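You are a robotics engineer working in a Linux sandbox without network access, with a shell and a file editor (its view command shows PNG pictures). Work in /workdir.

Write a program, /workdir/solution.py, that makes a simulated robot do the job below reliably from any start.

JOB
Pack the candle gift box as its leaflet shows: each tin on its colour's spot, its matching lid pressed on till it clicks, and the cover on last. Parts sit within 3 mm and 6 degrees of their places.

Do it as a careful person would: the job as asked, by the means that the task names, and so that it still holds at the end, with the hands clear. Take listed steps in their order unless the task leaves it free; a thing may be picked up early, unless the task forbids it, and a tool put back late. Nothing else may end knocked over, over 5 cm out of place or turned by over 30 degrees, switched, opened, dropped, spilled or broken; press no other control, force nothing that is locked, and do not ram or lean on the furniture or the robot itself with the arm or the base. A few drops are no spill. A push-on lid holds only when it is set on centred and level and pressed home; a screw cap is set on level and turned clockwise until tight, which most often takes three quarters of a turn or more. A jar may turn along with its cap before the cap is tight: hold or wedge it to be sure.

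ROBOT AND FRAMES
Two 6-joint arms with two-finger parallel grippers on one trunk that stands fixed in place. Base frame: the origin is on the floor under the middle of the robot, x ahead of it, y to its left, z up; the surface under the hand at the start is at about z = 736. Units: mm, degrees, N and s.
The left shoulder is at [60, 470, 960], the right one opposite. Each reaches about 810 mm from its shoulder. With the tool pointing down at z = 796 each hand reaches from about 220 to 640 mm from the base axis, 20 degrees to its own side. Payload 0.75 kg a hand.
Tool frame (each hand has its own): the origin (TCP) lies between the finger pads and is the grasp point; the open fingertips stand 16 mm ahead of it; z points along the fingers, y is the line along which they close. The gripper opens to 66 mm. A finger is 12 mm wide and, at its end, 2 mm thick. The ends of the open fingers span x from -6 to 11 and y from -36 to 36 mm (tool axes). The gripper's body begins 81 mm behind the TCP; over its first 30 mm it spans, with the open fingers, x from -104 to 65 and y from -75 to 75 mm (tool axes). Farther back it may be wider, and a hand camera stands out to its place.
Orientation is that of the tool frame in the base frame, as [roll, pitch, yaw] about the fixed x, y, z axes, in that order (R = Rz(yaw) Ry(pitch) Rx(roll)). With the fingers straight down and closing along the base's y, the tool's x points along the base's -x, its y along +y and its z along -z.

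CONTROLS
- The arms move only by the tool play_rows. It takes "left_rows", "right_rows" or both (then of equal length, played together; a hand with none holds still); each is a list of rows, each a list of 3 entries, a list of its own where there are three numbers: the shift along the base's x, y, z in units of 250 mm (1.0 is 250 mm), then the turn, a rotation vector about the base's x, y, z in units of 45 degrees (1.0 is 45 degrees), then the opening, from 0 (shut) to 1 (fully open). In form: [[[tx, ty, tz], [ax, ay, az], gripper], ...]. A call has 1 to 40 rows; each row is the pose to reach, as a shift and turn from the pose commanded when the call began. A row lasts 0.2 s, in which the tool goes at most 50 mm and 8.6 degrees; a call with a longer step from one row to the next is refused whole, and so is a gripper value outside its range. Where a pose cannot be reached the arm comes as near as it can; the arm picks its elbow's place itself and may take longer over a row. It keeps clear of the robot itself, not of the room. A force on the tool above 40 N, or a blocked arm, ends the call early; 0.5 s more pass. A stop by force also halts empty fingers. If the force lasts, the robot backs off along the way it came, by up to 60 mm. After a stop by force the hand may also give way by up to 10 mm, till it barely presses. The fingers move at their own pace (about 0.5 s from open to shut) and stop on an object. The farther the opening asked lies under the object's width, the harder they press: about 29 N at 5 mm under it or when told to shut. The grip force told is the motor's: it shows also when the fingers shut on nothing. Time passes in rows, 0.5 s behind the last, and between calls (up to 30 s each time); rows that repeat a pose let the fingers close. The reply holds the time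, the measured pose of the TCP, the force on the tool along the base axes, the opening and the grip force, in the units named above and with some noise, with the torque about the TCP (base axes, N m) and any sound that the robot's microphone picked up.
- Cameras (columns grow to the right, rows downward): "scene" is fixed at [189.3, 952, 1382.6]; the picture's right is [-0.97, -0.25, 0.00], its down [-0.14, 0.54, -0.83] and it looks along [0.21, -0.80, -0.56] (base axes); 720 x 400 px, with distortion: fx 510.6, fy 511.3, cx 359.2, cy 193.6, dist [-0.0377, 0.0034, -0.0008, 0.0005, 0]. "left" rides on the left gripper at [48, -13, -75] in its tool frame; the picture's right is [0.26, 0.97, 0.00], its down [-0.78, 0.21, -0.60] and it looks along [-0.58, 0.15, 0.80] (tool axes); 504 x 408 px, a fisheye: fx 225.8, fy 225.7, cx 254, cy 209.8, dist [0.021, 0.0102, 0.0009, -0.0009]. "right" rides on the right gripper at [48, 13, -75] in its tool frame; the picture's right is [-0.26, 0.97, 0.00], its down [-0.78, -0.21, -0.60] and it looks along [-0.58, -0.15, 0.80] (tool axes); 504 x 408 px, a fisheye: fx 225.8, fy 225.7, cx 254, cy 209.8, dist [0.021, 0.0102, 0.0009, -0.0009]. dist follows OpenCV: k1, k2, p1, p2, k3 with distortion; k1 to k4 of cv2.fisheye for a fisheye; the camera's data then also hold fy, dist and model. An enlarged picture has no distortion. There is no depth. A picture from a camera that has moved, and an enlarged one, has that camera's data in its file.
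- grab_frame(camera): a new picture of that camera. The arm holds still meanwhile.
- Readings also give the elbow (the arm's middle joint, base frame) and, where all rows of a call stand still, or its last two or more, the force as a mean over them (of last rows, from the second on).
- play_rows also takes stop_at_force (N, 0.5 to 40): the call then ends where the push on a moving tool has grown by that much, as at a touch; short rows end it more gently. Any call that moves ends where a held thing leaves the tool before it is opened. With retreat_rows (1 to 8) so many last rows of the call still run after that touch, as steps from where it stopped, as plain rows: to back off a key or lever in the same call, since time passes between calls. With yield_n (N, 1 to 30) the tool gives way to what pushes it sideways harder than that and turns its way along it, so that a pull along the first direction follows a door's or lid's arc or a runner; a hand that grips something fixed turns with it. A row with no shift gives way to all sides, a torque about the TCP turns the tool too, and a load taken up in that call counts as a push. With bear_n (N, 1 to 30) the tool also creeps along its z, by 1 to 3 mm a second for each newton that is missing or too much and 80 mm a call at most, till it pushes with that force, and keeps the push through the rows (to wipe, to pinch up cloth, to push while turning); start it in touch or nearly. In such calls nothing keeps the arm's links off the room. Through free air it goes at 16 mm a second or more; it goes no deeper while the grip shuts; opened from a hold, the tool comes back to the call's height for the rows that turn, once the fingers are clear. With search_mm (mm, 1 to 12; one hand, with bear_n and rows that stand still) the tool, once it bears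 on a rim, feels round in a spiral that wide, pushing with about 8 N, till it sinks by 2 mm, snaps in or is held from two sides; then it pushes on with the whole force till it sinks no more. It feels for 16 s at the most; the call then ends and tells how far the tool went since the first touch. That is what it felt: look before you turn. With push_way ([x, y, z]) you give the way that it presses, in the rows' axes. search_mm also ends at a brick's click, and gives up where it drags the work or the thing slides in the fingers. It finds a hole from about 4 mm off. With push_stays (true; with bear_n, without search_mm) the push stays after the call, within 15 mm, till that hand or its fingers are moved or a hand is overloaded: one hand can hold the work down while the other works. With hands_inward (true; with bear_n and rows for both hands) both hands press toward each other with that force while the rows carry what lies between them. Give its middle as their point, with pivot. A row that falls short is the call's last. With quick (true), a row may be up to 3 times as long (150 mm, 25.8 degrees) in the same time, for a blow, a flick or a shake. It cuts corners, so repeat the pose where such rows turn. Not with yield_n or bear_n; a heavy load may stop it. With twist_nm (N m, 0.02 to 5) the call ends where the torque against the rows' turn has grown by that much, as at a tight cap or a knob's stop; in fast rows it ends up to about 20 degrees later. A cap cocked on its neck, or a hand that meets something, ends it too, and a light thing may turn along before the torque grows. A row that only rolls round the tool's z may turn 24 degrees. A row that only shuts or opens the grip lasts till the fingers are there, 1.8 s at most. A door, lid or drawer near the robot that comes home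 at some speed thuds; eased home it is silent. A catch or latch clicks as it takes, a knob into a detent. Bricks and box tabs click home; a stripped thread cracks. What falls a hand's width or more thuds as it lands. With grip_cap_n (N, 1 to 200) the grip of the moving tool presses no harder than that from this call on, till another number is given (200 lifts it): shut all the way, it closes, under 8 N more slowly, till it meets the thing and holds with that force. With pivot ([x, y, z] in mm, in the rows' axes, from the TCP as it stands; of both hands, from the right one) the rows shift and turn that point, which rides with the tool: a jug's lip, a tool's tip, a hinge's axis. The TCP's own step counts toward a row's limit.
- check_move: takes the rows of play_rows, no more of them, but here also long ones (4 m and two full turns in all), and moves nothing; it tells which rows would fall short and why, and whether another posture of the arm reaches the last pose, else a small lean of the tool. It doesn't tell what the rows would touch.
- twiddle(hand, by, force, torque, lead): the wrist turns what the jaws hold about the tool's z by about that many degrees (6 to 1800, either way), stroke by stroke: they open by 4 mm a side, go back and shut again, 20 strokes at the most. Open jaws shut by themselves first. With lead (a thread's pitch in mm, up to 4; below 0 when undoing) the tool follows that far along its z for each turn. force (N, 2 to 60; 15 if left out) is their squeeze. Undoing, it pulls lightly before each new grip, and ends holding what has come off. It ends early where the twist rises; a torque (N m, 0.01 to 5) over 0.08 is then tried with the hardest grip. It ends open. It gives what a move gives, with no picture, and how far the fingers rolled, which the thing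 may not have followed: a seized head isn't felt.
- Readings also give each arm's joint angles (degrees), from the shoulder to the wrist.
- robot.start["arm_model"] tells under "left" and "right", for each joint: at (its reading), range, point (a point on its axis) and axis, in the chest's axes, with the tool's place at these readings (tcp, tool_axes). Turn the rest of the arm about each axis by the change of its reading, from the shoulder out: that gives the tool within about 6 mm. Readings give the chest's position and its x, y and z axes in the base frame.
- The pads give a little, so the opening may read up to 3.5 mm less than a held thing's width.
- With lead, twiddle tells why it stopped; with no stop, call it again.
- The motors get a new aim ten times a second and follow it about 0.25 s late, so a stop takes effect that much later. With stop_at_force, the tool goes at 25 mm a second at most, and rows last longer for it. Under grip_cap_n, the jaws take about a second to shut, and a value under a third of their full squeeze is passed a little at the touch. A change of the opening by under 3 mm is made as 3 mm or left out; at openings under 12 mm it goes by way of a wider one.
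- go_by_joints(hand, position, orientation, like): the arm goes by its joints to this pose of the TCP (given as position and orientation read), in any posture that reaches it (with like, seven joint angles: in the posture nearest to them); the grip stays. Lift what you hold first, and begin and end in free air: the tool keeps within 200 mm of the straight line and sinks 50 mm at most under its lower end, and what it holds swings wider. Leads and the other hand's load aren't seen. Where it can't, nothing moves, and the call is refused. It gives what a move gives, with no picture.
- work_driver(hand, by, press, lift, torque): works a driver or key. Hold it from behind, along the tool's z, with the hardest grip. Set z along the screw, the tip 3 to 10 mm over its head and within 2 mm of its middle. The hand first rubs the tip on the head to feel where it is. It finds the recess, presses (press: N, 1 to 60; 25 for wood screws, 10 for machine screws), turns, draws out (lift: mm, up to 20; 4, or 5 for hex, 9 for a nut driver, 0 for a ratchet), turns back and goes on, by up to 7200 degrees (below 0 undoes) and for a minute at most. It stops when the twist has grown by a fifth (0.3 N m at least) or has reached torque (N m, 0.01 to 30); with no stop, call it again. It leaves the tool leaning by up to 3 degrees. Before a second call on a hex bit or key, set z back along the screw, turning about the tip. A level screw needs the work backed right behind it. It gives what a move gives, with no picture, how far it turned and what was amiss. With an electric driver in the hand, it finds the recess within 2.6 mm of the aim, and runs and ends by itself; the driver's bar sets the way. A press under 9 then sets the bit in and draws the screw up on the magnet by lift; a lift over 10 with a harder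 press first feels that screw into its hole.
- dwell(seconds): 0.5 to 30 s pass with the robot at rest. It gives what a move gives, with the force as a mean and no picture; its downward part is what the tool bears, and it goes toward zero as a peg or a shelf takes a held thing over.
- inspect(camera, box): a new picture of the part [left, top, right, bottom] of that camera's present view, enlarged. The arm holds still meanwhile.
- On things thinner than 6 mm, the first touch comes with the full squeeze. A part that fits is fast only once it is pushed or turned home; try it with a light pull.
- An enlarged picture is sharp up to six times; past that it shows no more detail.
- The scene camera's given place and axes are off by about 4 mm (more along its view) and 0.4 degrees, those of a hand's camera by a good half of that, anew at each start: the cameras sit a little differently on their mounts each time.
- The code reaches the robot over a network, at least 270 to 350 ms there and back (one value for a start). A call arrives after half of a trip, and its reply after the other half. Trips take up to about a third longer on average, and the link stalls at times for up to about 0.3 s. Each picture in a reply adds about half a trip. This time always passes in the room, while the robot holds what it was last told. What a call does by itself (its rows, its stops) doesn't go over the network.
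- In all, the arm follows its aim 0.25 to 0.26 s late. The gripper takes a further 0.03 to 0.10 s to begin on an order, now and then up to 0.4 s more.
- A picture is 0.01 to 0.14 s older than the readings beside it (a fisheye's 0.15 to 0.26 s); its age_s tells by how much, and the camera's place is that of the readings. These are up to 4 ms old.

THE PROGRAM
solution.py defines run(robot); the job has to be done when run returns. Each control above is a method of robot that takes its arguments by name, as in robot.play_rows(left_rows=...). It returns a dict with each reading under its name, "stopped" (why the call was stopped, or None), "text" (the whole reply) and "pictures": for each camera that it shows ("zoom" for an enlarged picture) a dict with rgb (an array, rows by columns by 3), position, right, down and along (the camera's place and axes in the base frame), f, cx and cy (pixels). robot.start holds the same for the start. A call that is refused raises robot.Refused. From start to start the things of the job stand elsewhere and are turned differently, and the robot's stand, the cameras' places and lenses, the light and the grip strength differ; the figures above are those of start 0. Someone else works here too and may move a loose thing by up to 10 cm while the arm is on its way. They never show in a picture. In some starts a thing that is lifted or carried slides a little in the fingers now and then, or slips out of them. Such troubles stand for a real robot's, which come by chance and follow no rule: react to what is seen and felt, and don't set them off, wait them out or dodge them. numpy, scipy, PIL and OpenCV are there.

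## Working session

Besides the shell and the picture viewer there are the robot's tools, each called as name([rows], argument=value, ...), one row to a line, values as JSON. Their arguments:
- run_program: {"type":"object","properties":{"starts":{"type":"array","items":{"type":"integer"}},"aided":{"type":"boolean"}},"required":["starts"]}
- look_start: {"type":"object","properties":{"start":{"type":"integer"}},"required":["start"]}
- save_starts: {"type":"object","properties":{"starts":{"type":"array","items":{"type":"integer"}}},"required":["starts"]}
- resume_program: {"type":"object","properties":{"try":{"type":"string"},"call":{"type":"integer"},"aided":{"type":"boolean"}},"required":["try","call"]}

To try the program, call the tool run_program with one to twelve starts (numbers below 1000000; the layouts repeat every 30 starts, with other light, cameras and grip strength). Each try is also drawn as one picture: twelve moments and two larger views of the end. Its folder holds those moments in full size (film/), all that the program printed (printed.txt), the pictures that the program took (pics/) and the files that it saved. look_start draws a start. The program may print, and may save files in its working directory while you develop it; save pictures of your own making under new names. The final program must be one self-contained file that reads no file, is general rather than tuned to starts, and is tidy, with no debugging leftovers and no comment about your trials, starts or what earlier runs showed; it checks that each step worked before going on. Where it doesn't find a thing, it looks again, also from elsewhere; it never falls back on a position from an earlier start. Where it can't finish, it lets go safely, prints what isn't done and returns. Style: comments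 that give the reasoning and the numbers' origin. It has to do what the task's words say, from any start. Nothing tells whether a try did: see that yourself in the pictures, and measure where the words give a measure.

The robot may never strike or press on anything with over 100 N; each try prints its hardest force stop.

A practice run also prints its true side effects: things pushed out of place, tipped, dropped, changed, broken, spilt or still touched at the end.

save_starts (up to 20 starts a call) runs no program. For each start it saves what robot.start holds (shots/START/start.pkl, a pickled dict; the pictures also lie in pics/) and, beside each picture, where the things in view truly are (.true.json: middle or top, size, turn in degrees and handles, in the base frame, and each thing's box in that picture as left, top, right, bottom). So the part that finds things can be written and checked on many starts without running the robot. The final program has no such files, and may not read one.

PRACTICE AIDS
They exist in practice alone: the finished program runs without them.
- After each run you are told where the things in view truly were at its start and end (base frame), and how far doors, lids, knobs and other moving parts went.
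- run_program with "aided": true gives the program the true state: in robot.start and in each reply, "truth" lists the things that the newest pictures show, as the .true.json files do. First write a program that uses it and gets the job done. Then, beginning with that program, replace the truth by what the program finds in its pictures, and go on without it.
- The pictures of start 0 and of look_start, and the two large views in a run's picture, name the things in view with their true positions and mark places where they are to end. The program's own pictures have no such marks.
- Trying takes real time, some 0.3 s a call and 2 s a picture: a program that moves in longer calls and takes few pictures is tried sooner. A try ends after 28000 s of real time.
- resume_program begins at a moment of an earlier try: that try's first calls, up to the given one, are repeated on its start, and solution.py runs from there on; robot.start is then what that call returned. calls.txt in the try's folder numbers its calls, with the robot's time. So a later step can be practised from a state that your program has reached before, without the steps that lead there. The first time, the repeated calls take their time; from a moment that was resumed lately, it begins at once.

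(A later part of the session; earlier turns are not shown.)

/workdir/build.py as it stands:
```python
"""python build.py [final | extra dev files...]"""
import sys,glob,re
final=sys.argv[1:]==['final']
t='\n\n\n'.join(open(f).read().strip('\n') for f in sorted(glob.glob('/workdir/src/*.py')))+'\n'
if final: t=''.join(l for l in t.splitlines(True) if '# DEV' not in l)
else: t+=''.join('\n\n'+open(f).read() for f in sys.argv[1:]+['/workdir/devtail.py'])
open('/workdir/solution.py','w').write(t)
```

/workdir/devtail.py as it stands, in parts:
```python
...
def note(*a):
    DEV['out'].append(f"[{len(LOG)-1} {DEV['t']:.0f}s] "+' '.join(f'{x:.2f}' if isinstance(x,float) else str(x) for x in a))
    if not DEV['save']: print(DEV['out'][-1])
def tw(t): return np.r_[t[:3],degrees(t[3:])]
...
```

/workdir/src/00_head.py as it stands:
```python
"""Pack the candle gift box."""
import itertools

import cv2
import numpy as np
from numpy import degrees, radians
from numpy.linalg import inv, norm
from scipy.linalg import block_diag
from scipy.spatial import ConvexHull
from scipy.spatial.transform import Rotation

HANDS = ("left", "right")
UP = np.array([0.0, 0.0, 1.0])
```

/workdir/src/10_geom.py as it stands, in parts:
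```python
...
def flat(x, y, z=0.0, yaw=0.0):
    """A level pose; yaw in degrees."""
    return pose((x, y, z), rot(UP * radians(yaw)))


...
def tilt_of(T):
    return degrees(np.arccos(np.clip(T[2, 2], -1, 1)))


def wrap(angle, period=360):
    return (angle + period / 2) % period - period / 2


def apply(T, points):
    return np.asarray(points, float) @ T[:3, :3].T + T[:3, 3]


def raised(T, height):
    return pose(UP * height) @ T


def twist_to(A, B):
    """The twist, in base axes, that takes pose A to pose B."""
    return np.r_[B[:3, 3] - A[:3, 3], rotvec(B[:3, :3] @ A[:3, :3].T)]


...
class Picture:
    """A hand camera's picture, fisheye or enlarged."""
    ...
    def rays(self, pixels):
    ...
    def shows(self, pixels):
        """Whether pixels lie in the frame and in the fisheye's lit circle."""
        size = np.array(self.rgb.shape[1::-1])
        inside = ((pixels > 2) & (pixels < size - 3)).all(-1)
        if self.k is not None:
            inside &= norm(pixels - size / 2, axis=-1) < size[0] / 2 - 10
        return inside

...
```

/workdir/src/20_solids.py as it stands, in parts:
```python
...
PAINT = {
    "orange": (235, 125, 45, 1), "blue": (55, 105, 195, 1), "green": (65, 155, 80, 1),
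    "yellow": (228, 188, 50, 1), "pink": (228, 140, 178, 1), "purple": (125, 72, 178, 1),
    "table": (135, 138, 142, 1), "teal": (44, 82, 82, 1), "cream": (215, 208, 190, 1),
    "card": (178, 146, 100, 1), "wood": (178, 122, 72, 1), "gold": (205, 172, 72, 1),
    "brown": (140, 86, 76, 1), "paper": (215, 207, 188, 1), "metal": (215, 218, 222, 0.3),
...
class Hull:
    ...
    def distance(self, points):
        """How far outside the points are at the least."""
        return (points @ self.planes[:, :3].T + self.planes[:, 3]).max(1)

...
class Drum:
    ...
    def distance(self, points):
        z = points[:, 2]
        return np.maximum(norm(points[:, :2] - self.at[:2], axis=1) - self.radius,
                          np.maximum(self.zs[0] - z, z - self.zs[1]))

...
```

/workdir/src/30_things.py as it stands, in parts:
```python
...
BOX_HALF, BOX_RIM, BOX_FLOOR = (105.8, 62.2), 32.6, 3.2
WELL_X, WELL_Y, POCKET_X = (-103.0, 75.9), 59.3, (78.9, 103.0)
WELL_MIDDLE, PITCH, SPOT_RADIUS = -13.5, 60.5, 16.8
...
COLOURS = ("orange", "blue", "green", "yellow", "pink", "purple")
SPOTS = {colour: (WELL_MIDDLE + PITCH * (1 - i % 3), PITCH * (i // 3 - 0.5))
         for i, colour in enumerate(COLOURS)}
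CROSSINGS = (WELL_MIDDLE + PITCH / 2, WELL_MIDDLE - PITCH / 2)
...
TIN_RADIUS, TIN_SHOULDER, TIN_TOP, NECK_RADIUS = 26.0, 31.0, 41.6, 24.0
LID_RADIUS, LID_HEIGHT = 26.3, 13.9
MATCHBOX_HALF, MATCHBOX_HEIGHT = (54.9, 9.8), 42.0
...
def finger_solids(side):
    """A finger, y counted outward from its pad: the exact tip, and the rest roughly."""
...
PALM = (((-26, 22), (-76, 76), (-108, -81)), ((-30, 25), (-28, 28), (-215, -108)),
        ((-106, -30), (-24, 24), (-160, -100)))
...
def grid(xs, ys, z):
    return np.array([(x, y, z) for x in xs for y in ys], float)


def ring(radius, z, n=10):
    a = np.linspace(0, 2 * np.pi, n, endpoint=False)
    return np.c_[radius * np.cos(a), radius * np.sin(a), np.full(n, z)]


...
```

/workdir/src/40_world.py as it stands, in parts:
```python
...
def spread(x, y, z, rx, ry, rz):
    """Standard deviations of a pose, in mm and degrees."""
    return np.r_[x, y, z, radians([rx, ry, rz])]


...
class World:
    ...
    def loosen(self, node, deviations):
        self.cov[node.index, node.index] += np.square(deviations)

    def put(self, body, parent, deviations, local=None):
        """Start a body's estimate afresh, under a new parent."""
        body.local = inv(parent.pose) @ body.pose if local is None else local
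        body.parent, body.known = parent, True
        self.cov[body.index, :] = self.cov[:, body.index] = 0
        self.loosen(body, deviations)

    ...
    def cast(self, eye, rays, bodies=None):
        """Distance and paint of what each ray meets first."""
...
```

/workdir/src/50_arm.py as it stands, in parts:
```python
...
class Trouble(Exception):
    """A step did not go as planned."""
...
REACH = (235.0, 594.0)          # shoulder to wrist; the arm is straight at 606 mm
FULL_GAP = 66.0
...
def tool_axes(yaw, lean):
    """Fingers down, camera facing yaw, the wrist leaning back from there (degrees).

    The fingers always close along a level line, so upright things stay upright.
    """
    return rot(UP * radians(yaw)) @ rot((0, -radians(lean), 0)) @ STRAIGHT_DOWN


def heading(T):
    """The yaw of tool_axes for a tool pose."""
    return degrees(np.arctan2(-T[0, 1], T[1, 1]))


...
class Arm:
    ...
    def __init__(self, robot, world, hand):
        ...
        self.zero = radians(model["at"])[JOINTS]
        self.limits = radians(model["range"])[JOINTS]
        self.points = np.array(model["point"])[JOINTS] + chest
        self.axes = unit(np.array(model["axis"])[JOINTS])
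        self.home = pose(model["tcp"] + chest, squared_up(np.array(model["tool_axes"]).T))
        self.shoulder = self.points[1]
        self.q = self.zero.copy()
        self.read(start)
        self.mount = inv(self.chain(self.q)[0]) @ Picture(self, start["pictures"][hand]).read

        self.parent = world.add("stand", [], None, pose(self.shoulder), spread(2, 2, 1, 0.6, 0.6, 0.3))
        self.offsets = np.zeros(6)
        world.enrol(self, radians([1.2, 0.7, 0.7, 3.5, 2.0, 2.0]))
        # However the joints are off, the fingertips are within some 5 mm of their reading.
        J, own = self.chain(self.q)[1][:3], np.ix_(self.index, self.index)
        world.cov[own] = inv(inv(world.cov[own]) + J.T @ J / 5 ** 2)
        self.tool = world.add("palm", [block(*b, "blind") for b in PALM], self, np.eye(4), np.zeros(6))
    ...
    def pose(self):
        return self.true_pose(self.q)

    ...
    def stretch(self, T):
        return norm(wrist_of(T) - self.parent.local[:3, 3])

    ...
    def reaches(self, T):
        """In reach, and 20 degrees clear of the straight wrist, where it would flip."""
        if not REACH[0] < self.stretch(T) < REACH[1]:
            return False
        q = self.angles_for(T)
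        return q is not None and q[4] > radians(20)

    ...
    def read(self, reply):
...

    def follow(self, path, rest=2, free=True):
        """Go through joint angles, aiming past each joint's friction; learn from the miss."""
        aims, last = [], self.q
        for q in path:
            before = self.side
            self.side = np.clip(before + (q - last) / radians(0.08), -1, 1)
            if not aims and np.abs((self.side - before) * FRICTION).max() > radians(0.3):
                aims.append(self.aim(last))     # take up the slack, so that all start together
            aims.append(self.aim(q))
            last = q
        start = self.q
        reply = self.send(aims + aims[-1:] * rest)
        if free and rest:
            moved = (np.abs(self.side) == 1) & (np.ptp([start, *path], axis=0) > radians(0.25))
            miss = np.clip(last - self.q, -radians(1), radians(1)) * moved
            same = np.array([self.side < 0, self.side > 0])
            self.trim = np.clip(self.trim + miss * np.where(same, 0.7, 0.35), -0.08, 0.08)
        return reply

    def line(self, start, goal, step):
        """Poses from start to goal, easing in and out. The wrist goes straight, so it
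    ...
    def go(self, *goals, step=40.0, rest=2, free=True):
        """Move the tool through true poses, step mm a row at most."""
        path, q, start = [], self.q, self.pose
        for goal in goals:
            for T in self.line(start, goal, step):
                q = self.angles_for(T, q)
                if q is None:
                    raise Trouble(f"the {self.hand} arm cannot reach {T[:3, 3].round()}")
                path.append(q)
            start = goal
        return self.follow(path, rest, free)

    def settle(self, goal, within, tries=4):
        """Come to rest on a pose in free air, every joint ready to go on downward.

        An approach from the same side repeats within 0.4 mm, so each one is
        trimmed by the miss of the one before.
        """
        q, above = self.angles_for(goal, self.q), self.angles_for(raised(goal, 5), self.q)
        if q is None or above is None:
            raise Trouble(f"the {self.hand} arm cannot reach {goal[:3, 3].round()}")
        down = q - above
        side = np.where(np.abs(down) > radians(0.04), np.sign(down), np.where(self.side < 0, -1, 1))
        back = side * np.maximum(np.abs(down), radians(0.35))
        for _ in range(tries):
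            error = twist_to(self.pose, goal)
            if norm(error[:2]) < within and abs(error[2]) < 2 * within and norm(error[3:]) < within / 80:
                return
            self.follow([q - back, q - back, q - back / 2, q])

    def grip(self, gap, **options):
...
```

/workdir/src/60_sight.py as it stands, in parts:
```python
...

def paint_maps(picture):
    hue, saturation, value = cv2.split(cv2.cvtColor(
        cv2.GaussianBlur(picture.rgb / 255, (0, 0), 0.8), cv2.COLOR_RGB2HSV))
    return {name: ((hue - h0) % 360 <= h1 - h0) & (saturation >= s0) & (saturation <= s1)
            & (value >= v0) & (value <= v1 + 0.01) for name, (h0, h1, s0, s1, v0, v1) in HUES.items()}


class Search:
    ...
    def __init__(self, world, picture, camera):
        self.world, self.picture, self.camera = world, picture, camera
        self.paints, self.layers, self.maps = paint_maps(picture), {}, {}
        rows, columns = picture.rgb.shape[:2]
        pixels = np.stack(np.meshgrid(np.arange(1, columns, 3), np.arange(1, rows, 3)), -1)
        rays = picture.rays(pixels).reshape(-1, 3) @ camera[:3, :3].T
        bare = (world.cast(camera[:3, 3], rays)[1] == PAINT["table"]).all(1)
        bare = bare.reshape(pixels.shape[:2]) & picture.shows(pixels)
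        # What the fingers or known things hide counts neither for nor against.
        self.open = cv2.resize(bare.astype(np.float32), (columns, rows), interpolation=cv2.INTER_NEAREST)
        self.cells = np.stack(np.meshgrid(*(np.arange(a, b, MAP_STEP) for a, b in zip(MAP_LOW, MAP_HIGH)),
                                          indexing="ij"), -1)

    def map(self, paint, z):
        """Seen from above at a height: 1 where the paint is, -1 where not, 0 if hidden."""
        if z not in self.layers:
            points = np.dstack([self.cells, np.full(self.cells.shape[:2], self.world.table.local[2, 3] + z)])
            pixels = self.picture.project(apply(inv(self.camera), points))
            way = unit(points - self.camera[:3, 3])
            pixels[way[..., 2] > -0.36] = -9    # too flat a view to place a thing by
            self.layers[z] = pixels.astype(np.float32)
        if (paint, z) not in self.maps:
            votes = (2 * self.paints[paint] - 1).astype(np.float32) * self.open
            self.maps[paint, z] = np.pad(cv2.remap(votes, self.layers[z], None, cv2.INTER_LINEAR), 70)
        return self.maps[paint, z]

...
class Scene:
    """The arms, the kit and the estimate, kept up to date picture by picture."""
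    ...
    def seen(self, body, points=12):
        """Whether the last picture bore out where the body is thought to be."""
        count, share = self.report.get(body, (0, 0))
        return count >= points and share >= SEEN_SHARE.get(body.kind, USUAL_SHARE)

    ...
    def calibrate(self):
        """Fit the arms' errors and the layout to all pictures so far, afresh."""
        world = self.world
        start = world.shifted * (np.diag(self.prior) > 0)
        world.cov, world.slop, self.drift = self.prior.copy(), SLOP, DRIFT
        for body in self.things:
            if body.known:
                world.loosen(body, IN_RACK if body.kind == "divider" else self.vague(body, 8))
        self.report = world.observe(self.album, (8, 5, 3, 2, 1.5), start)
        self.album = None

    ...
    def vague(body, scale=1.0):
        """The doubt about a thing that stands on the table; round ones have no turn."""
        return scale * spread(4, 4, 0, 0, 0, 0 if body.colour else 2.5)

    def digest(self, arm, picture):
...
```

View /workdir/tmp/v.png

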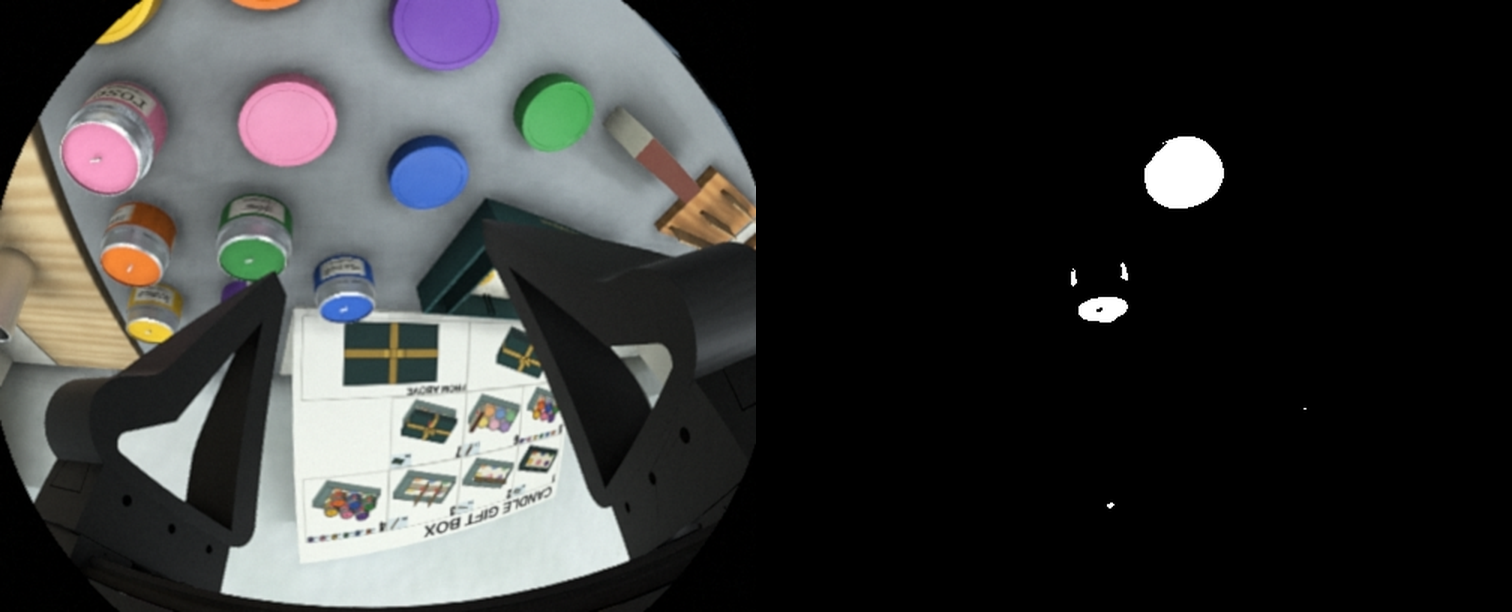

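```bash
cd /workdir && python - <<'EOF'
p='src/60_sight.py';t=open(p).read()
t=t.replace('''def paint_maps(picture):
    hue, saturation, value = cv2.split(cv2.cvtColor(
        cv2.GaussianBlur(picture.rgb / 255, (0, 0), 0.8), cv2.COLOR_RGB2HSV))''','''def paint_maps(rgb):
    hue, saturation, value = cv2.split(cv2.cvtColor(np.float32(rgb / 255), cv2.COLOR_RGB2HSV))''')
a=t.index("        self.paints, self.layers");b=t.index("        self.cells = ")
t=t[:a]+'''        self.layers, self.maps = {}, {}
        rows, columns = picture.rgb.shape[:2]
        pixels = np.stack(np.meshgrid(np.arange(1, columns, 3), np.arange(1, rows, 3)), -1)
        depth, paint = world.cast(camera[:3, 3], picture.rays(pixels).reshape(-1, 3) @ camera[:3, :3].T)
        depth, paint = (cv2.resize(np.float32(a), (columns, rows), interpolation=cv2.INTER_NEAREST) for a in (
            depth.reshape(pixels.shape[:2]) * picture.shows(pixels), paint.reshape(*pixels.shape[:2], 4)))
        self.depth = depth
        # Paint that a known thing accounts for counts neither for nor against.
        foretold = paint_maps(paint[..., :3])
        self.votes = {name: np.float32(np.where(there, 1 - cv2.dilate(np.uint8(foretold[name]), np.ones((5, 5))), -1.0))
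                      for name, there in paint_maps(cv2.GaussianBlur(picture.rgb, (0, 0), 0.8)).items()}
'''+t[b:]
t=t.replace('''            self.layers[z] = pixels.astype(np.float32)
''','''            depth = cv2.remap(self.depth, np.float32(pixels), None, cv2.INTER_NEAREST)
            pixels[depth < norm(points - self.camera[:3, 3], axis=-1) - 8] = -9
            self.layers[z] = np.float32(pixels)
''').replace('''            votes = (2 * self.paints[paint] - 1).astype(np.float32) * self.open
''','').replace("cv2.remap(votes,","cv2.remap(self.votes[paint],").replace("self.vague(body, 8)","self.vague(body, 20)")
t=t.replace("foretold = paint_maps(paint[..., :3])","foretold = paint_maps(paint[..., :3] * (paint != PAINT[\"table\"]).any(-1, keepdims=True))")
open(p,'w').write(t)

p='src/50_arm.py';t=open(p).read()
t=t.replace("def follow(self, path, rest=2, free=True):","def follow(self, path, rest=2, learn=0.5):").replace("if free and rest:","if learn and rest:").replace("miss * np.where(same, 0.7, 0.35)","learn * miss * np.where(same, 1, 0.5)")
t=t.replace("rest=2, free=True):\n        \"\"\"Move","rest=2, learn=0.5):\n        \"\"\"Move").replace("self.follow(path, rest, free)","self.follow(path, rest, learn)")
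t=t.replace('''        for _ in range(tries):
            error = twist_to(self.pose, goal)
            if norm(error[:2]) < within and abs(error[2]) < 2 * within and norm(error[3:]) < within / 80:
                return
            self.follow([q - back, q - back, q - back / 2, q])
''','''        for attempt in range(tries):
            error = twist_to(self.pose, goal)
            note('  settle', attempt, tw(error))  # DEV
            if norm(error[:2]) < within and abs(error[2]) < 2 * within and norm(error[3:]) < within / 80:
                return
            self.follow([q - back, q - back, q - back / 2, q], learn=1 / (attempt + 1.5))
''')
open(p,'w').write(t)
EOF
cat > src/70_plan.py <<'EOF'
# ---------------------------------------------------------------- planning

PAD = np.array([4.6, 0.0, 12.5])    # the middle of the fingertips' pads (tool axes)
LEANS = (0, 10, 20, 27, 34, 42, 50)
WIDEST_HEADING = 125                # degrees either way; keeps the last joint off its stop


class Grip(NamedTuple):
    height: float       # of the pads on the thing
    width: float        # of the thing there
    gap: float          # of the fingers while they come down on it
    force: float        # N
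    alongs: tuple       # places along the thing where it may be taken


# Each is taken so high that the fingertips stay above the box's rim when it is in:
# a tin by its neck, the cover by the knot of its bow. Card gets a light grip.
GRIPS = {
    "divider": Grip(21.5, 3.0, 24, 200, (0, 20, 44)),
    "tin": Grip(36.5, 2 * NECK_RADIUS, FULL_GAP, 200, (0,)),
    "lid": Grip(8.0, 2 * LID_RADIUS, FULL_GAP, 200, (0,)),
    "matchbox": Grip(36.0, 2 * MATCHBOX_HALF[1], 42, 12, (0, 20)),
    "cover": Grip(42.0, 20.0, 42, 200, (0,)),
}


def skin(corners, step):
    """Points on the edges of a convex solid and on the lines across it."""
    corners = np.asarray(corners, float)
    points = np.vstack([np.linspace(a, b, int(2 * norm(b - a) / step) + 2)
                        for a, b in itertools.combinations(corners, 2)])
    return np.vstack([corners, points[np.unique(points // step, axis=0, return_index=True)[1]]])


CAMERA_BODY = ((22, 68), (-36, 36), (-115, -66))
HAND_SKIN = np.vstack([skin(list(itertools.product(*part)), 16) for part in (*PALM, CAMERA_BODY)])
FINGER_SKIN = np.vstack([skin(solid.corners, step) for solid, step in zip(finger_solids(1), (4, 10))])


def hand_points(gap):
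    """Points on the hand, and the room that each needs: more, the farther from the tips."""
    finger = FINGER_SKIN + (0, gap / 2, 0)
    points = np.vstack([HAND_SKIN, finger, finger * (1, -1, 1)])
    return points, 0.1 * (16 - points[:, 2])


def held_pose(body, lean, along):
    """Where a thing sits in the tool frame when taken with this lean."""
    tool = pose((-along, 0, GRIPS[body.kind].height + lean / 20), tool_axes(0, lean)) @ pose(-PAD)
    return inv(tool)


class Planner:
    """Chooses tool poses that an arm reaches and that touch nothing."""

    def __init__(self, scene):
        self.scene = scene

    def room(self, points, needs, ignore=()):
        """The least room that these points have to spare from the table and the things."""
        least = (points[:, 2] - self.scene.table.local[2, 3] - needs).min()
        for body in self.scene.things:
            if body.known and body not in ignore:
                local = apply(inv(body.pose), points)
                near = body.bounds.distance(local) - needs < least
                if near.any():
                    least = min(least, *((s.distance(local[near]) - needs[near]).min() for s in body.solids))
        return least

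    def stance(self, arm, body, held, place, gap):
        """The best (cost, tool pose) for a thing, held so, to stand at a place."""
        points, needs = hand_points(gap)
        upper = points[:, 2] < 0
        options = []
        for turn in range(0, 360, 15 if body.colour else 180):
            tool = place @ flat(0, 0, 0, turn) @ inv(held)
            if abs(heading(tool)) < WIDEST_HEADING and arm.stretch(tool) < REACH[1] - 6:
                # A hand that faces away from its shoulder is steadiest, a stretched arm less so.
                x, y, _ = tool[:3, 3] - arm.shoulder
                cost = (wrap(heading(tool) - degrees(np.arctan2(y, x))) / 90) ** 2
                options.append((cost + (max(0, arm.stretch(tool) - 550) / 35) ** 2, tool))
        best = (np.inf, None)
        for cost, tool in sorted(options, key=lambda option: option[0]):
            if cost >= best[0]:
                break
            placed = apply(tool, points)
            tips = self.room(placed[~upper], needs[~upper], [body])
            rest = self.room(placed[upper], needs[upper], [body] if body.pose is not place else [])
            cost += max(0, 2.5 - tips) + max(0, 8 - rest) / 4
            if min(tips, rest) > 0 and cost < best[0] and arm.reaches(tool) and arm.reaches(raised(tool, 60)):
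                best = (cost, tool)
        return best

    def plan(self, arm, body, source, target):
        """The best (cost, held pose) for one arm to move a thing between two places."""
        grip, best = GRIPS[body.kind], (np.inf, None)
        for along, lean in itertools.product(grip.alongs, LEANS):
            cost, held = (lean / 22) ** 2 + along / 15, held_pose(body, lean, along)
            for place, gap in ((target, grip.width + 7), (source, grip.gap)):
                if cost < best[0]:
                    cost += self.stance(arm, body, held, place, gap)[0]
            if cost < best[0]:
                best = (cost, held)
        return best

    def relay(self, body, target, giver, taker):
        """The best (cost, held pose, free place on the table) to pass a round thing on."""
        scene = self.scene
        table = scene.table.local[2, 3]
        places = [flat(x, y, table) for x, y in scene.ground]
        places.sort(key=lambda T: max(norm((T[:3, 3] - arm.shoulder)[:2]) for arm in (giver, taker)))
        around = np.vstack([ring(r, 7, 16) for r in (10, 30, 47)])
        free = (T for T in places if self.room(apply(T, around), np.zeros(len(around)), [body]) > 0)
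        best = (np.inf, None, None)
        for place in itertools.islice(free, 0, 40, 5):
            cost, held = self.plan(giver, body, body.pose, place)
            cost += self.plan(taker, body, place, target)[0]
            if cost < np.inf:
                return cost, held, place
        return best

    def route(self, arm, goal):
        """Poses that lead up, across and down to a goal, no higher than need be."""
        points, needs = hand_points(arm.gap)
        if arm.held:
            load = apply(arm.held.local, skin(arm.held.bounds.corners, 12))
            points, needs = np.vstack([points, load]), np.r_[needs, np.zeros(len(load))]
        start = arm.pose
        level = max(start[2, 3], goal[2, 3])
        for back, lift in sorted(itertools.product((0, 50, 100), range(0, 150, 15)), key=sum):
            ends = [raised(T, level + lift - T[2, 3]) for T in (start, goal)]
            vias = [ends[0]] + [pose((-back, 0, 0)) @ T for T in ends if back] + [ends[1]]
            way = [T for a, b in zip(vias, vias[1:]) for T in arm.line(a, b, 25)]
            if all(arm.reaches(T) for T in vias) and all(
                    self.room(apply(T, points), needs, [arm.held]) > 14 for T in [ends[0]] + way):
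                vias.append(goal)
                return [b for a, b in zip([start] + vias, vias) if np.abs(a - b).max() > 1e-6]
        raise Trouble(f"the {arm.hand} arm has no clear way to {goal[:3, 3].round()}")
EOF
sed -i 's/^import itertools/import itertools\nfrom typing import NamedTuple/' src/00_head.py
cat > src/80_job.py <<'EOF'
# ---------------------------------------------------------------- the job

# Views as (x, y, height over the table, heading, lean). They differ in every joint,
# which is what tells the joints' errors apart.
SURVEY = {
    "right": [(400, -200, 150, 70, 15), (430, -60, 140, 35, 25), (440, -230, 150, -45, 5),
              (400, -50, 130, 90, 20), (420, -200, 150, 20, -5), (330, -250, 190, 0, 10)],
    "left": [(330, 330, 190, 0, 10), (400, 380, 150, 45, 5), (380, 180, 140, -30, 25),
             (400, 200, 130, -90, 20), (370, 300, 150, -70, 10), (400, 300, 150, -20, -5)],
}
PARK = {"left": (290, 440, 220, 0, 0), "right": (290, -420, 220, 0, 0)}


class Job:
    def __init__(self, robot):
        self.scene = scene = Scene(robot)
        self.world, self.arms, self.planner = scene.world, scene.arms, Planner(scene)
        self.robot = robot

    def view(self, x, y, height, yaw, lean):
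        return pose((x, y, self.scene.table.local[2, 3] + height), tool_axes(yaw, lean))

    def other(self, arm):
        return self.arms["left" if arm.hand == "right" else "right"]

    def travel(self, arm, goal):
        arm.go(*self.planner.route(arm, goal))

    def park(self, arm):
        goal = self.view(*PARK[arm.hand])
        if norm(goal[:3, 3] - arm.pose[:3, 3]) > 30:
            self.travel(arm, goal)

    def survey(self):
        scene = self.scene
        for hand, arm in self.arms.items():
            scene.digest(arm, Picture(arm, self.robot.start["pictures"][hand]))
        self.arms["left"].go(self.view(*PARK["left"]))
        for hand, views in SURVEY.items():
            arm = self.arms[hand]
            self.park(self.other(arm))
            for view in views:
                arm.go(self.view(*view))
                scene.look(arm)
        scene.calibrate()
        corners = np.vstack([b.pose[:2, 3] for b in scene.things if b.known and b is not scene.leaflet])
        sides = ConvexHull(corners).equations
        cells = grid(range(200, 700, 10), range(-300, 400, 10), 1)
        scene.ground = cells[(cells @ sides.T).max(1) < 5, :2]

    def pick(self, arm, body, held):
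        scene, grip = self.scene, GRIPS[body.kind]
        self.park(self.other(arm))
        tool = self.planner.stance(arm, body, held, body.pose, grip.gap)[1]
        on_body = inv(body.pose) @ tool
        clear = body.high[2] - grip.height + 8

        def goal(height):
            return raised(body.pose @ on_body @ inv(arm.tool.local), height)

        def look():
            scene.look(arm)
            if not scene.seen(body) or norm((body.pose @ on_body - tool)[:3, 3]) > 8:
                raise Trouble(f"the {body.name} is not where it was")

        arm.opening = 1.0
        self.travel(arm, goal(clear + 25))
        look()
        arm.opening = grip.gap / FULL_GAP
        arm.go(goal(clear), step=12, learn=0.8)
        look()
        arm.settle(goal(clear), 2.0)
        arm.go(goal(0), step=6)
        arm.settle(goal(0), 1.1)
        reply = arm.grip(0, grip_cap_n=grip.force)
        note('gripped', body.name, arm.gap, reply[arm.hand + '_gripper_force'], tw(twist_to(arm.pose, goal(0))))  # DEV
        if not max(0.5, grip.width - 5) < arm.gap < grip.width + 2:
            note('BAD GRIP')  # DEV
        local = inv(arm.tool.pose) @ body.pose
        local[1, 3] = 0
        self.world.put(body, arm.tool, spread(1.5, 1.5, 1.5, 2, 2, 0 if body.colour else 1.5), local)
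        arm.held = body
        arm.go(raised(arm.pose, 25), step=10, learn=0.8)
        scene.look(arm)
        note('held', scene.report.get(body), tw(twist_to(local, body.local)), 'tilt', tilt_of(body.pose), arm.gap)  # DEV

    def place(self, arm, body, parent, local, mouth, within):
        scene, grip = self.scene, GRIPS[body.kind]
        tool = self.planner.stance(arm, body, body.local, parent.pose @ local, grip.width + 7)[1]
        if tool is None:
            raise Trouble(f"the {body.name} cannot be put down as it is held")
        local = inv(parent.pose) @ tool @ body.local

        def goal(height):
            return raised(parent.pose @ local @ inv(arm.tool.local @ body.local), height)

        def look():
            self.world.loosen(body, spread(0.7, 0.7, 0.7, 1, 1, 0 if body.colour else 0.5))
            old = body.local  # DEV
            scene.look(arm)
            note('  in hand', scene.report.get(body), scene.report.get(parent), tw(twist_to(old, body.local)), 'off', tw(twist_to(np.eye(4), inv(parent.pose @ local) @ body.pose)), arm.gap, arm.force)  # DEV

        self.travel(arm, goal(mouth + 20))
        look()
        arm.go(goal(mouth + 5), step=8, learn=0.8)
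        look()
        arm.settle(goal(mouth + 2.5), within, 8)
        arm.go(goal(max(mouth - 8, 0)), step=8, learn=0)
        look()
        arm.go(goal(-2), step=6, learn=0)
        look()
        arm.grip(grip.width + 7, grip_cap_n=200)
        arm.held = None
        if parent is scene.table:
            self.world.put(body, parent, scene.vague(body), local)
        else:
            self.world.put(body, parent, spread(1.5, 1.5, 1.5, 1, 1, 0 if body.colour else 1))
        arm.go(raised(arm.pose, 25), step=10, learn=0)
        arm.grip(FULL_GAP)
        scene.look(arm)
        note('placed', body.name, scene.report.get(body), tw(twist_to(local, body.local)))  # DEV

    def move(self, body, parent, local, mouth, within):
        target = parent.pose @ local
        t0 = time.time()  # DEV
        options = [(*self.planner.plan(arm, body, body.pose, target), arm) for arm in self.arms.values()]
        cost, held, arm = min(options, key=lambda option: option[0])
        note('MOVE', body.name, [round(o[0], 1) for o in options], arm.hand, held is not None and 180 - tilt_of(held), time.time() - t0)  # DEV
        if cost > 7 and body.colour:
            giver = min(self.arms.values(), key=lambda a: norm(a.shoulder - body.pose[:3, 3]))
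            relayed, first, place = self.planner.relay(body, target, giver, self.other(giver))
            note('relay', relayed, place is not None and place[:2, 3], time.time() - t0)  # DEV
            if relayed + 2 < cost:
                self.pick(giver, body, first)
                self.place(giver, body, self.scene.table, flat(*place[:2, 3]), 0, 3)
                arm = self.other(giver)
                cost, held = self.planner.plan(arm, body, body.pose, parent.pose @ local)
        if held is None:
            raise Trouble(f"no arm can bring the {body.name} to its place")
        self.pick(arm, body, held)
        self.place(arm, body, parent, local, mouth, within)

    def run(self):
        scene, box = self.scene, self.scene.box
        self.survey()
        depth = BOX_RIM - BOX_FLOOR
        self.move(scene.dividers[0], box, flat(WELL_MIDDLE, 0, BOX_FLOOR), depth, 0.55)
        for divider, x in zip(scene.dividers[1:], CROSSINGS):
            self.move(divider, box, flat(x, 0, BOX_FLOOR, 90), depth, 0.55)
        for colour in COLOURS:
            self.move(scene.tins[colour], box, flat(*SPOTS[colour], BOX_FLOOR), depth, 1.0)
        for colour in COLOURS:
            self.move(scene.lids[colour], scene.tins[colour], flat(0, 0, 30), 12, 0.7)
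        self.move(scene.matchbox, box, flat(np.mean(POCKET_X), 0, BOX_FLOOR, 90), depth, 1.0)
        self.move(scene.cover, box, flat(0, 0, 14), 33, 1.0)


def run(robot):
    Job(robot).run()
EOF
python build.py
```

```text
(no output)
```

run_program(starts=[0,8], aided=true)

```text
start 0: the program ran to its end; ended at 488 s after 235 calls; force stops 0; side effects: none; picture: runs/009_start0/film.png
truly, at the start (base frame, mm): teal gift box middle [539.0, 181.0, 752.0], turned -95.0 degrees; long divider middle [421.0, 411.0, 755.0], turned -88.0 degrees; short divider middle [385.0, 410.0, 755.0], turned -88.0 degrees; short divider middle [349.0, 408.0, 755.0], turned -88.0 degrees; purple candle tin middle [611.0, -94.0, 756.0], turned -132.0 degrees; pink candle tin middle [437.0, -169.0, 756.0], turned -105.0 degrees; yellow candle tin middle [617.0, -186.0, 756.0], turned -102.0 degrees; green candle tin middle [514.0, -87.0, 756.0], turned -93.0 degrees; blue candle tin middle [572.0, -10.0, 756.0], turned -75.0 degrees; orange candle tin middle [523.0, -174.0, 756.0], turned -47.0 degrees; long matchbox middle [369.0, 190.0, 757.0], turned -94.0 degrees; teal box cover middle [564.0, 423.0, 764.0], turned -92.0 degrees; purple tin lid middle [356.0, -8.0, 743.0], turned -87.0 degrees; pink tin lid middle [431.0, -72.0, 743.0], turned -94.0 degrees; yellow tin lid middle [359.0, -168.0, 743.0], turned -85.0 degrees; green tin lid middle [383.0, 85.0, 743.0], turned -95.0 degrees
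truly, at the end (base frame, mm): teal gift box middle [537.0, 184.0, 752.0], turned -94.0 degrees; long divider middle [538.0, 198.0, 753.0], turned -94.0 degrees; short divider middle [536.0, 167.0, 753.0], turned -4.0 degrees; short divider middle [539.0, 228.0, 753.0], turned -4.0 degrees; purple candle tin middle [611.0, -94.0, 756.0], turned -132.0 degrees; pink candle tin middle [437.0, -169.0, 756.0], turned -105.0 degrees; yellow candle tin middle [530.0, -5.0, 756.0], turned -86.0 degrees; green candle tin middle [513.0, 258.0, 759.0], turned -111.0 degrees; blue candle tin middle [508.0, 198.0, 759.0], turned -93.0 degrees; orange candle tin middle [504.0, 139.0, 759.0], turned -65.0 degrees; long matchbox middle [369.0, 190.0, 757.0], turned -94.0 degrees; teal box cover middle [564.0, 423.0, 764.0], turned -92.0 degrees; purple tin lid middle [356.0, -8.0, 743.0], turned -87.0 degrees; pink tin lid middle [431.0, -72.0, 743.0], turned -94.0 degrees; yellow tin lid middle [359.0, -168.0, 743.0], turned -85.0 degrees; green tin lid middle [383.0, 85.0, 743.0], turned -95.0 degrees
Traceback (most recent call last):
  File "solution.py", line 1510, in run
    try: _run(Logged(robot))
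         ~~~~^^^^^^^^^^^^^^^
  File "solution.py", line 1464, in run
    Job(robot).run()
    ~~~~~~~~~~~~~~^^
  File "solution.py", line 1456, in run
    self.move(scene.tins[colour], box, flat(*SPOTS[colour], BOX_FLOOR), depth, 1.0)
    ~~~~~~~~~^^^^^^^^^^^^^^^^^^^^^^^^^^^^^^^^^^^^^^^^^^^^^^^^^^^^^^^^^^^^^^^^^^^^^^
  File "solution.py", line 1445, in move
    self.pick(arm, body, held)
    ~~~~~~~~~^^^^^^^^^^^^^^^^^
  File "solution.py", line 1372, in pick
    self.travel(arm, goal(clear + 25))
    ~~~~~~~~~~~^^^^^^^^^^^^^^^^^^^^^^^
  File "solution.py", line 1332, in travel
    arm.go(*self.planner.route(arm, goal))
            ~~~~~~~~~~~~~~~~~~^^^^^^^^^^^
  File "solution.py", line 1303, in route
    raise Trouble(f"the {arm.hand} arm has no clear way to {goal[:3, 3].round()}")
<run_path>.Trouble: the left arm has no clear way to [519.   4. 825.]

start 8: the program ran to its end; ended at 237 s after 114 calls; force stops 0; side effects: gs tin orange is still touched; picture: runs/009_start8/film.png
truly, at the start (base frame, mm): teal gift box middle [440.0, 207.0, 753.0], turned -84.0 degrees; long divider middle [351.0, 430.0, 756.0], turned -93.0 degrees; short divider middle [315.0, 432.0, 756.0], turned -93.0 degrees; short divider middle [279.0, 434.0, 756.0], turned -93.0 degrees; purple candle tin middle [591.0, -32.0, 758.0], turned -128.0 degrees; pink candle tin middle [412.0, -134.0, 758.0], turned -108.0 degrees; yellow candle tin middle [605.0, -129.0, 758.0], turned -96.0 degrees; green candle tin middle [488.0, -43.0, 758.0], turned -74.0 degrees; blue candle tin middle [482.0, 46.0, 758.0], turned -46.0 degrees; orange candle tin middle [496.0, -127.0, 758.0], turned -40.0 degrees; long matchbox middle [330.0, 220.0, 758.0], turned -81.0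 degrees; teal box cover middle [460.0, 470.0, 765.0], turned -85.0 degrees; purple tin lid middle [315.0, 38.0, 744.0], turned -81.0 degrees; pink tin lid middle [399.0, -52.0, 744.0], turned -80.0 degrees; yellow tin lid middle [324.0, -132.0, 744.0], turned -91.0 degrees; green tin lid middle [322.0, 112.0, 744.0], turned -89.0 degrees
truly, at the end (base frame, mm): teal gift box middle [446.0, 206.0, 753.0], turned -84.0 degrees; long divider middle [445.0, 219.0, 754.0], turned -84.0 degrees; short divider middle [448.0, 189.0, 754.0], turned 6.0 degrees; short divider middle [440.0, 248.0, 780.0], turned -175.0 degrees; purple candle tin middle [591.0, -32.0, 758.0], turned -128.0 degrees; pink candle tin middle [412.0, -134.0, 758.0], turned -108.0 degrees; yellow candle tin middle [605.0, -129.0, 758.0], turned -96.0 degrees; blue candle tin middle [482.0, 46.0, 758.0], turned -46.0 degrees; orange candle tin middle [496.0, -127.0, 778.0], turned -40.0 degrees; long matchbox middle [330.0, 220.0, 758.0], turned -81.0 degrees; teal box cover middle [460.0, 470.0, 765.0], turned -85.0 degrees; purple tin lid middle [315.0, 38.0, 744.0], turned -81.0 degrees; pink tin lid middle [399.0, -52.0, 744.0], turned -80.0 degrees; yellow tin lid middle [324.0, -132.0, 744.0], turned -91.0 degrees; green tin lid middle [322.0, 112.0, 744.0], turned -89.0 degrees; blue tin lid middle [395.0, 26.0, 744.0], turned -93.0 degrees
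Traceback (most recent call last):
  File "solution.py", line 1510, in run
    try: _run(Logged(robot))
         ~~~~^^^^^^^^^^^^^^^
  File "solution.py", line 1464, in run
    Job(robot).run()
    ~~~~~~~~~~~~~~^^
  File "solution.py", line 1456, in run
    self.move(scene.tins[colour], box, flat(*SPOTS[colour], BOX_FLOOR), depth, 1.0)
    ~~~~~~~~~^^^^^^^^^^^^^^^^^^^^^^^^^^^^^^^^^^^^^^^^^^^^^^^^^^^^^^^^^^^^^^^^^^^^^^
  File "solution.py", line 1446, in move
    self.place(arm, body, parent, local, mouth, within)
    ~~~~~~~~~~^^^^^^^^^^^^^^^^^^^^^^^^^^^^^^^^^^^^^^^^^
  File "solution.py", line 1396, in place
    raise Trouble(f"the {body.name} cannot be put down as it is held")
<run_path>.Trouble: the orange tin cannot be put down as it is held
```

```bash
cd /workdir; cut -c1-200 runs/009_start8/notes.txt | sed -n '14,100p'
```

```text
[26 64s]   look left 0.2s jump [ 0.2 -0.3  0.4  0.1  0.1  0. ] err [ 3.5 -1.6] spread 3.2 dz -0.5 missed []
[26 64s] MOVE long divider [np.float64(1.2), inf] left 0.00 0.04
[28 74s]   look left 0.6s jump [-1.6  0.1 -0.   0.2  0.   0. ] err [-0.9  3. ] spread 1.6 dz 0.5 missed [('pink tin', 20, 0.35)]
[30 77s]   look left 0.3s jump [-0.1  0.5  0.2  0.1  0.1  0. ] err [-1.1  3.3] spread 1.1 dz 0.6 missed [('pink tin', 21, 0.24)]
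[30 77s]   settle 0 [-0.31 -0.18  0.39 -0.15 -0.42 -0.18]
[31 80s]   settle 0 [ 0.06  0.08 -1.29  0.14  0.08 -0.06]
[32 82s] gripped long divider 1.30 33.00 [ 0.05 -0.32 -0.98  0.04  0.29  0.14]
[34 84s]   look left 0.2s jump [ 0.1  0.2  0.1 -0.   0.1 -0. ] err [-1.8  3.4] spread 0.1 dz 0.6 missed []
[34 84s] held (82, np.float64(0.5975609756097561)) [ 0.05  0.01 -0.06  0.09  0.1  -0.02] tilt 0.12 1.30
[36 88s]   look left 0.3s jump [-0.2 -0.3 -0.3  0.   0.2 -0. ] err [-0.7  3.1] spread 1.0 dz 0.5 missed [('green lid', 39, 0.56), ('purple lid', 24, 0.58)]
[36 88s]   in hand (88, np.float64(0.8409090909090909)) (510, np.float64(0.884313725490196)) [-0.55  0.3   1.87 -0.59 -0.75  0.2 ] off [-1.29 -2.2  45.9   0.51 -0.43 -0.12] 1.30 [-2.1  1.6  0.9]
[38 90s]   look left 0.3s jump [-0.2  0.3 -0.1  0.1  0.2  0. ] err [-0.6  2.9] spread 0.9 dz 0.5 missed [('green lid', 43, 0.63), ('purple lid', 33, 0.64)]
[38 90s]   in hand (91, np.float64(0.8351648351648352)) (506, np.float64(0.8873517786561265)) [-0.35  0.11  1.35  0.08 -0.22  0.06] off [ 1.14 -0.27 34.38 -0.12 -0.34 -0.11] 1.30 [-3.4  2.1 -0.7]
[38 90s]   settle 0 [ 0.1   0.93 -2.5   0.35 -0.08  0.11]
[39 93s]   settle 1 [-0.78  0.72  0.09  0.12  0.04 -0.06]
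[40 96s]   settle 2 [-0.48 -0.08  0.4   0.16 -0.16 -0.16]
[42 97s]   look left 0.2s jump [-0.2  0.2 -0.2  0.   0.1  0. ] err [-0.4  2.8] spread 1.0 dz 0.4 missed []
[42 97s]   in hand (88, np.float64(0.8636363636363636)) (482, np.float64(0.8879668049792531)) [-0.27  0.12  1.16  0.16 -0.14 -0.01] off [-0.62 -0.01 19.77 -0.49  0.26  0.17] 1.30 [-0.4  0.5  1.8]
[44 100s]   look left 0.4s jump [-0.  -0.3  0.1  0.1  0.1 -0.1] err [-0.2  2.8] spread 0.9 dz 0.4 missed [('leaflet', 72, 0.28)]
[44 100s]   in hand (58, np.float64(0.5862068965517241)) (427, np.float64(0.8313817330210773)) [ 0.01 -0.09  0.42  0.48 -0.05  0.06] off [ 0.08 -0.08 -1.99 -0.78  0.15 -0.13] 1.30 [0.9 1.  0.4]
[48 106s]   look left 0.2s jump [-0.4  0.3  0.2  0.1  0.1  0.1] err [-0.2  2.8] spread 1.5 dz 0.4 missed []
[48 106s] placed long divider (128, np.float64(0.5)) [ 0.17 -0.36 -1.78 -0.62 -0.61 -0.07]
[48 106s] MOVE first short divider [np.float64(2.7), inf] left 10.00 0.06
[50 110s]   look left 0.4s jump [-0.2  0.1 -0.1  0.1 -0.   0. ] err [-0.2  3.2] spread 0.8 dz 0.3 missed [('pink tin', 21, 0.38)]
[52 113s]   look left 0.1s jump [ 0.2  0.4 -0.3  0.   0.1  0. ] err [-0.3  3.3] spread 0.9 dz 0.3 missed []
[52 113s]   settle 0 [ 0.47 -0.15  0.57  0.04 -0.49  0.31]
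[53 115s]   settle 0 [ 0.07 -0.65 -0.21 -0.06 -0.12 -0.31]
[54 117s] gripped first short divider 1.30 32.60 [-0.03 -0.93  0.2  -0.16  0.08 -0.34]
[56 119s]   look left 0.1s jump [0.2 0.1 0.3 0.1 0.1 0. ] err [-0.8  3.7] spread 0.0 dz 0.4 missed []
[56 119s] held (48, np.float64(0.5416666666666666)) [-0.3  -0.16  0.07  0.53 -1.   -0.32] tilt 1.11 1.30
[58 126s]   look left 0.6s jump [ 0.5  0.6  0.1 -0.  -0.  -0. ] err [-0.1  3. ] spread 1.4 dz 0.3 missed [('leaflet', 49, 0.12)]
[58 126s]   in hand (46, np.float64(0.8695652173913043)) (655, np.float64(0.8961832061068702)) [-0.32  0.26  1.87 -0.67 -0.46  0.4 ] off [ 1.55  0.9  48.33  0.36 -0.87 -0.17] 1.30 [-0.2  0.6  1.4]
[60 129s]   look left 0.4s jump [-0.2  0.1  0.4  0.   0.1  0.1] err [-0.2  3. ] spread 1.4 dz 0.4 missed [('leaflet', 47, 0.21)]
[60 129s]   in hand (46, np.float64(0.9130434782608695)) (606, np.float64(0.8894389438943895)) [ 0.16  0.31  1.48  0.14 -0.02 -0.21] off [-0.98 -0.78 33.46 -0.2   0.01  0.08] 1.30 [-0.9  0.7  0.8]
[60 129s]   settle 0 [ 0.88  0.78 -1.57  0.2   0.01 -0.08]
[61 132s]   settle 1 [-0.65  0.42 -0.21 -0.01  0.34 -0.2 ]
[62 134s]   settle 2 [ 0.96  0.73 -0.13 -0.04 -0.07 -0.21]
[63 136s]   settle 3 [ 0.97 -0.67  0.08 -0.14 -0.09 -0.02]
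[64 138s]   settle 4 [ 0.65  0.32 -1.03 -0.17  0.11  0.27]
[65 141s]   settle 5 [ 1.17 -0.17 -0.12 -0.1  -0.29  0.08]
[66 143s]   settle 6 [-0.84  0.11 -0.91  0.03  0.14  0.  ]
[67 145s]   settle 7 [-0.24 -0.47  1.    0.01  0.23  0.21]
[69 147s]   look left 0.4s jump [ 0.  -0.1  0.   0.1  0.1 -0.1] err [-0.3  3. ] spread 1.4 dz 0.4 missed [('leaflet', 45, 0.11)]
[69 147s]   in hand (45, np.float64(0.8666666666666667)) (634, np.float64(0.8690851735015773)) [-0.15  0.13  1.01  0.19 -0.03 -0.05] off [ 0.68  0.82 20.   -0.16 -0.01 -0.04] 1.30 [ 0.  -0.4  1.6]
[71 150s]   look left 0.5s jump [-0.  -0.3  0.  -0.   0.1  0. ] err [-0.5  2.9] spread 1.2 dz 0.4 missed [('leaflet', 38, 0.24), ('long divider', 21, 0.29)]
[71 150s]   in hand (27, np.float64(0.7407407407407407)) (662, np.float64(0.8413897280966768)) [-0.32 -0.    0.19  0.24 -0.24 -0.12] off [ 1.12  0.04 -1.77 -0.2  -0.08 -0.19] 1.30 [0.4 0.3 1.3]
[75 156s]   look left 0.6s jump [-0.4 -0.2 -0.1  0.1 -0.  -0.1] err [-0.6  2.9] spread 1.2 dz 0.3 missed [('leaflet', 132, 0.23)]
[75 156s] placed first short divider (76, np.float64(0.6447368421052632)) [ 0.27  0.45 -1.46  0.68 -0.17 -0.25]
[75 156s] MOVE second short divider [np.float64(3.6), inf] left 20.00 0.08
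[77 162s]   look left 0.1s jump [-0.6  1.1  0.6  0.2 -0.1  0.2] err [-1.6  3.2] spread 0.0 dz 0.3 missed []
[79 164s]   look left 0.1s jump [0.2 0.  0.  0.1 0.  0. ] err [-1.7  2.9] spread 0.0 dz 0.3 missed []
[79 164s]   settle 0 [ 0.78 -1.28  0.99 -0.09 -0.2  -0.49]
[80 167s]   settle 0 [ 1.79  0.18  0.65 -0.22 -0.33 -0.03]
[81 169s]   settle 1 [-2.11  1.75  0.16  0.19  0.14  0.34]
[82 171s]   settle 2 [ 0.08 -0.05 -0.24  0.18  0.33  0.11]
[83 173s] gripped second short divider 1.30 33.00 [ 0.18 -0.14 -0.04  0.08  0.24  0.08]
[85 175s]   look left 0.1s jump [ 0.8 -0.3 -0.   0.1 -0.  -0. ] err [-1.5  2.6] spread 0.0 dz 0.4 missed []
[85 175s] held (51, np.float64(0.45098039215686275)) [-1.33  0.38  0.33 -0.45 -1.75  0.49] tilt 1.87 1.30
[87 181s]   look left 0.7s jump [ 0.3  0.2  0.2 -0.  -0.1 -0.2] err [-0.9  2.8] spread 1.2 dz 0.4 missed [('leaflet', 125, 0.16)]
[87 181s]   in hand (49, np.float64(0.8979591836734694)) (642, np.float64(0.9065420560747663)) [-0.57 -0.13  1.33  0.92 -0.77 -0.08] off [ 0.59 -0.07 48.79  0.84  0.79 -0.35] 1.30 [ 0.4 -0.2  1.7]
[89 184s]   look left 0.4s jump [-0.  -0.2  0.   0.   0.   0. ] err [-1.   2.8] spread 1.1 dz 0.4 missed [('leaflet', 119, 0.14)]
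[89 184s]   in hand (43, np.float64(0.7674418604651163)) (623, np.float64(0.8860353130016051)) [ 0.27  0.05  0.79  0.11  0.5  -0.04] off [ 0.21  1.88 35.15  0.19 -0.15 -0.3 ] 1.30 [-3.2  1.4  1.4]
[89 184s]   settle 0 [-0.08  1.64 -3.31  0.21 -0.13  0.3 ]
[90 187s]   settle 1 [ 0.66  0.55  1.28 -0.24 -0.2   0.17]
[91 189s]   settle 2 [ 1.56 -0.55  0.98 -0.23 -0.3  -0.23]
[92 191s]   settle 3 [-0.15  0.64  0.3   0.19  0.08 -0.08]
[93 193s]   settle 4 [-0.14  0.74  0.4   0.21 -0.03 -0.08]
[94 196s]   settle 5 [-0.96  0.53 -1.02  0.07  0.26 -0.11]
[95 198s]   settle 6 [-0.55  0.33 -1.62 -0.1   0.13  0.33]
[96 200s]   settle 7 [-0.83 -0.47 -0.91  0.03 -0.06  0.06]
[99 204s]   look left 0.4s jump [-0.2 -0.3 -0.1  0.  -0.  -0.1] err [-1.4  2.8] spread 1.5 dz 0.4 missed [('leaflet', 117, 0.13)]
[99 204s]   in hand (45, np.float64(0.8222222222222222)) (612, np.float64(0.8480392156862745)) [ 0.2   0.16  0.62 -0.23  0.18 -0.07] off [-1.13  2.06 24.94  0.04  0.24 -0.08] 1.30 [-2.4  0.   7.7]
[101 207s]   look left 1.0s jump [-0.2 -0.   0.1 -0.   0.1 -0.1] err [-1.5  2.9] spread 1.6 dz 1.4 missed [('box', 611, 0.01), ('leaflet', 119, 0.18), ('long divider', 164, 0.04), ('first short divide
[101 207s]   in hand (42, np.float64(0.7857142857142857)) (611, np.float64(0.009819967266775777)) [ 0.01  0.64 -0.07 -1.17  0.33  0.24] off [-9.4   7.09 23.23  0.2   2.   -0.22] 1.40 [-11.2   5.7  34.
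[105 214s]   look left 0.8s jump [ 0.4 -0.3 -3.2  0.1  0.1 -0.1] err [-2.1  2.8] spread 0.0 dz 0.4 missed [('box', 651, 0.02), ('long divider', 110, 0.0), ('first short divider', 61, 0.0)]
[105 214s] placed second short divider (98, np.float64(0.6224489795918368)) [ 0.6   0.56  4.14 -0.35 -0.82 -1.88]
[105 214s] MOVE orange tin [inf, np.float64(6.2)] right 50.00 0.21
[108 226s]   look right 1.0s jump [ 0.1 -0.6  0.1  0.2 -0.2 -0.1] err [-0.2  3.6] spread 0.8 dz 0.3 missed [('box', 52, 0.4), ('cover', 42, 0.21), ('leaflet', 134, 0.26)]
[110 230s]   look right 0.8s jump [ 0.9  0.7 -0.   0.3 -0.  -0. ] err [0.4 3.7] spread 0.9 dz 0.3 missed [('box', 33, 0.36), ('cover', 31, 0.23), ('leaflet', 142, 0.21)]
[110 230s]   settle 0 [-1.95  0.01  0.49 -0.25  0.29  0.15]
[111 233s]   settle 0 [-0.91 -0.22 -1.07 -0.11  0.27 -0.01]
[112 234s] gripped orange tin 46.60 33.10 [-0.65 -1.02 -0.59 -0.3   0.26 -0.11]
[114 236s]   look right 0.8s jump [ 0.5  0.4  0.1  0.2 -0.1 -0. ] err [0.1 3.6] spread 1.1 dz 0.4 missed [('box', 21, 0.29), ('cover', 34, 0.18), ('leaflet', 85, 0.16)]
[114 236s] held (95, np.float64(0.8526315789473684)) [-0.08  0.23 -0.29  0.06 -0.   -0.07] tilt 0.46 46.60
[114 236s] Traceback (most recent call last):
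  File "solution.py", line 1510, in run
    try: _run(Logged(robot))
```

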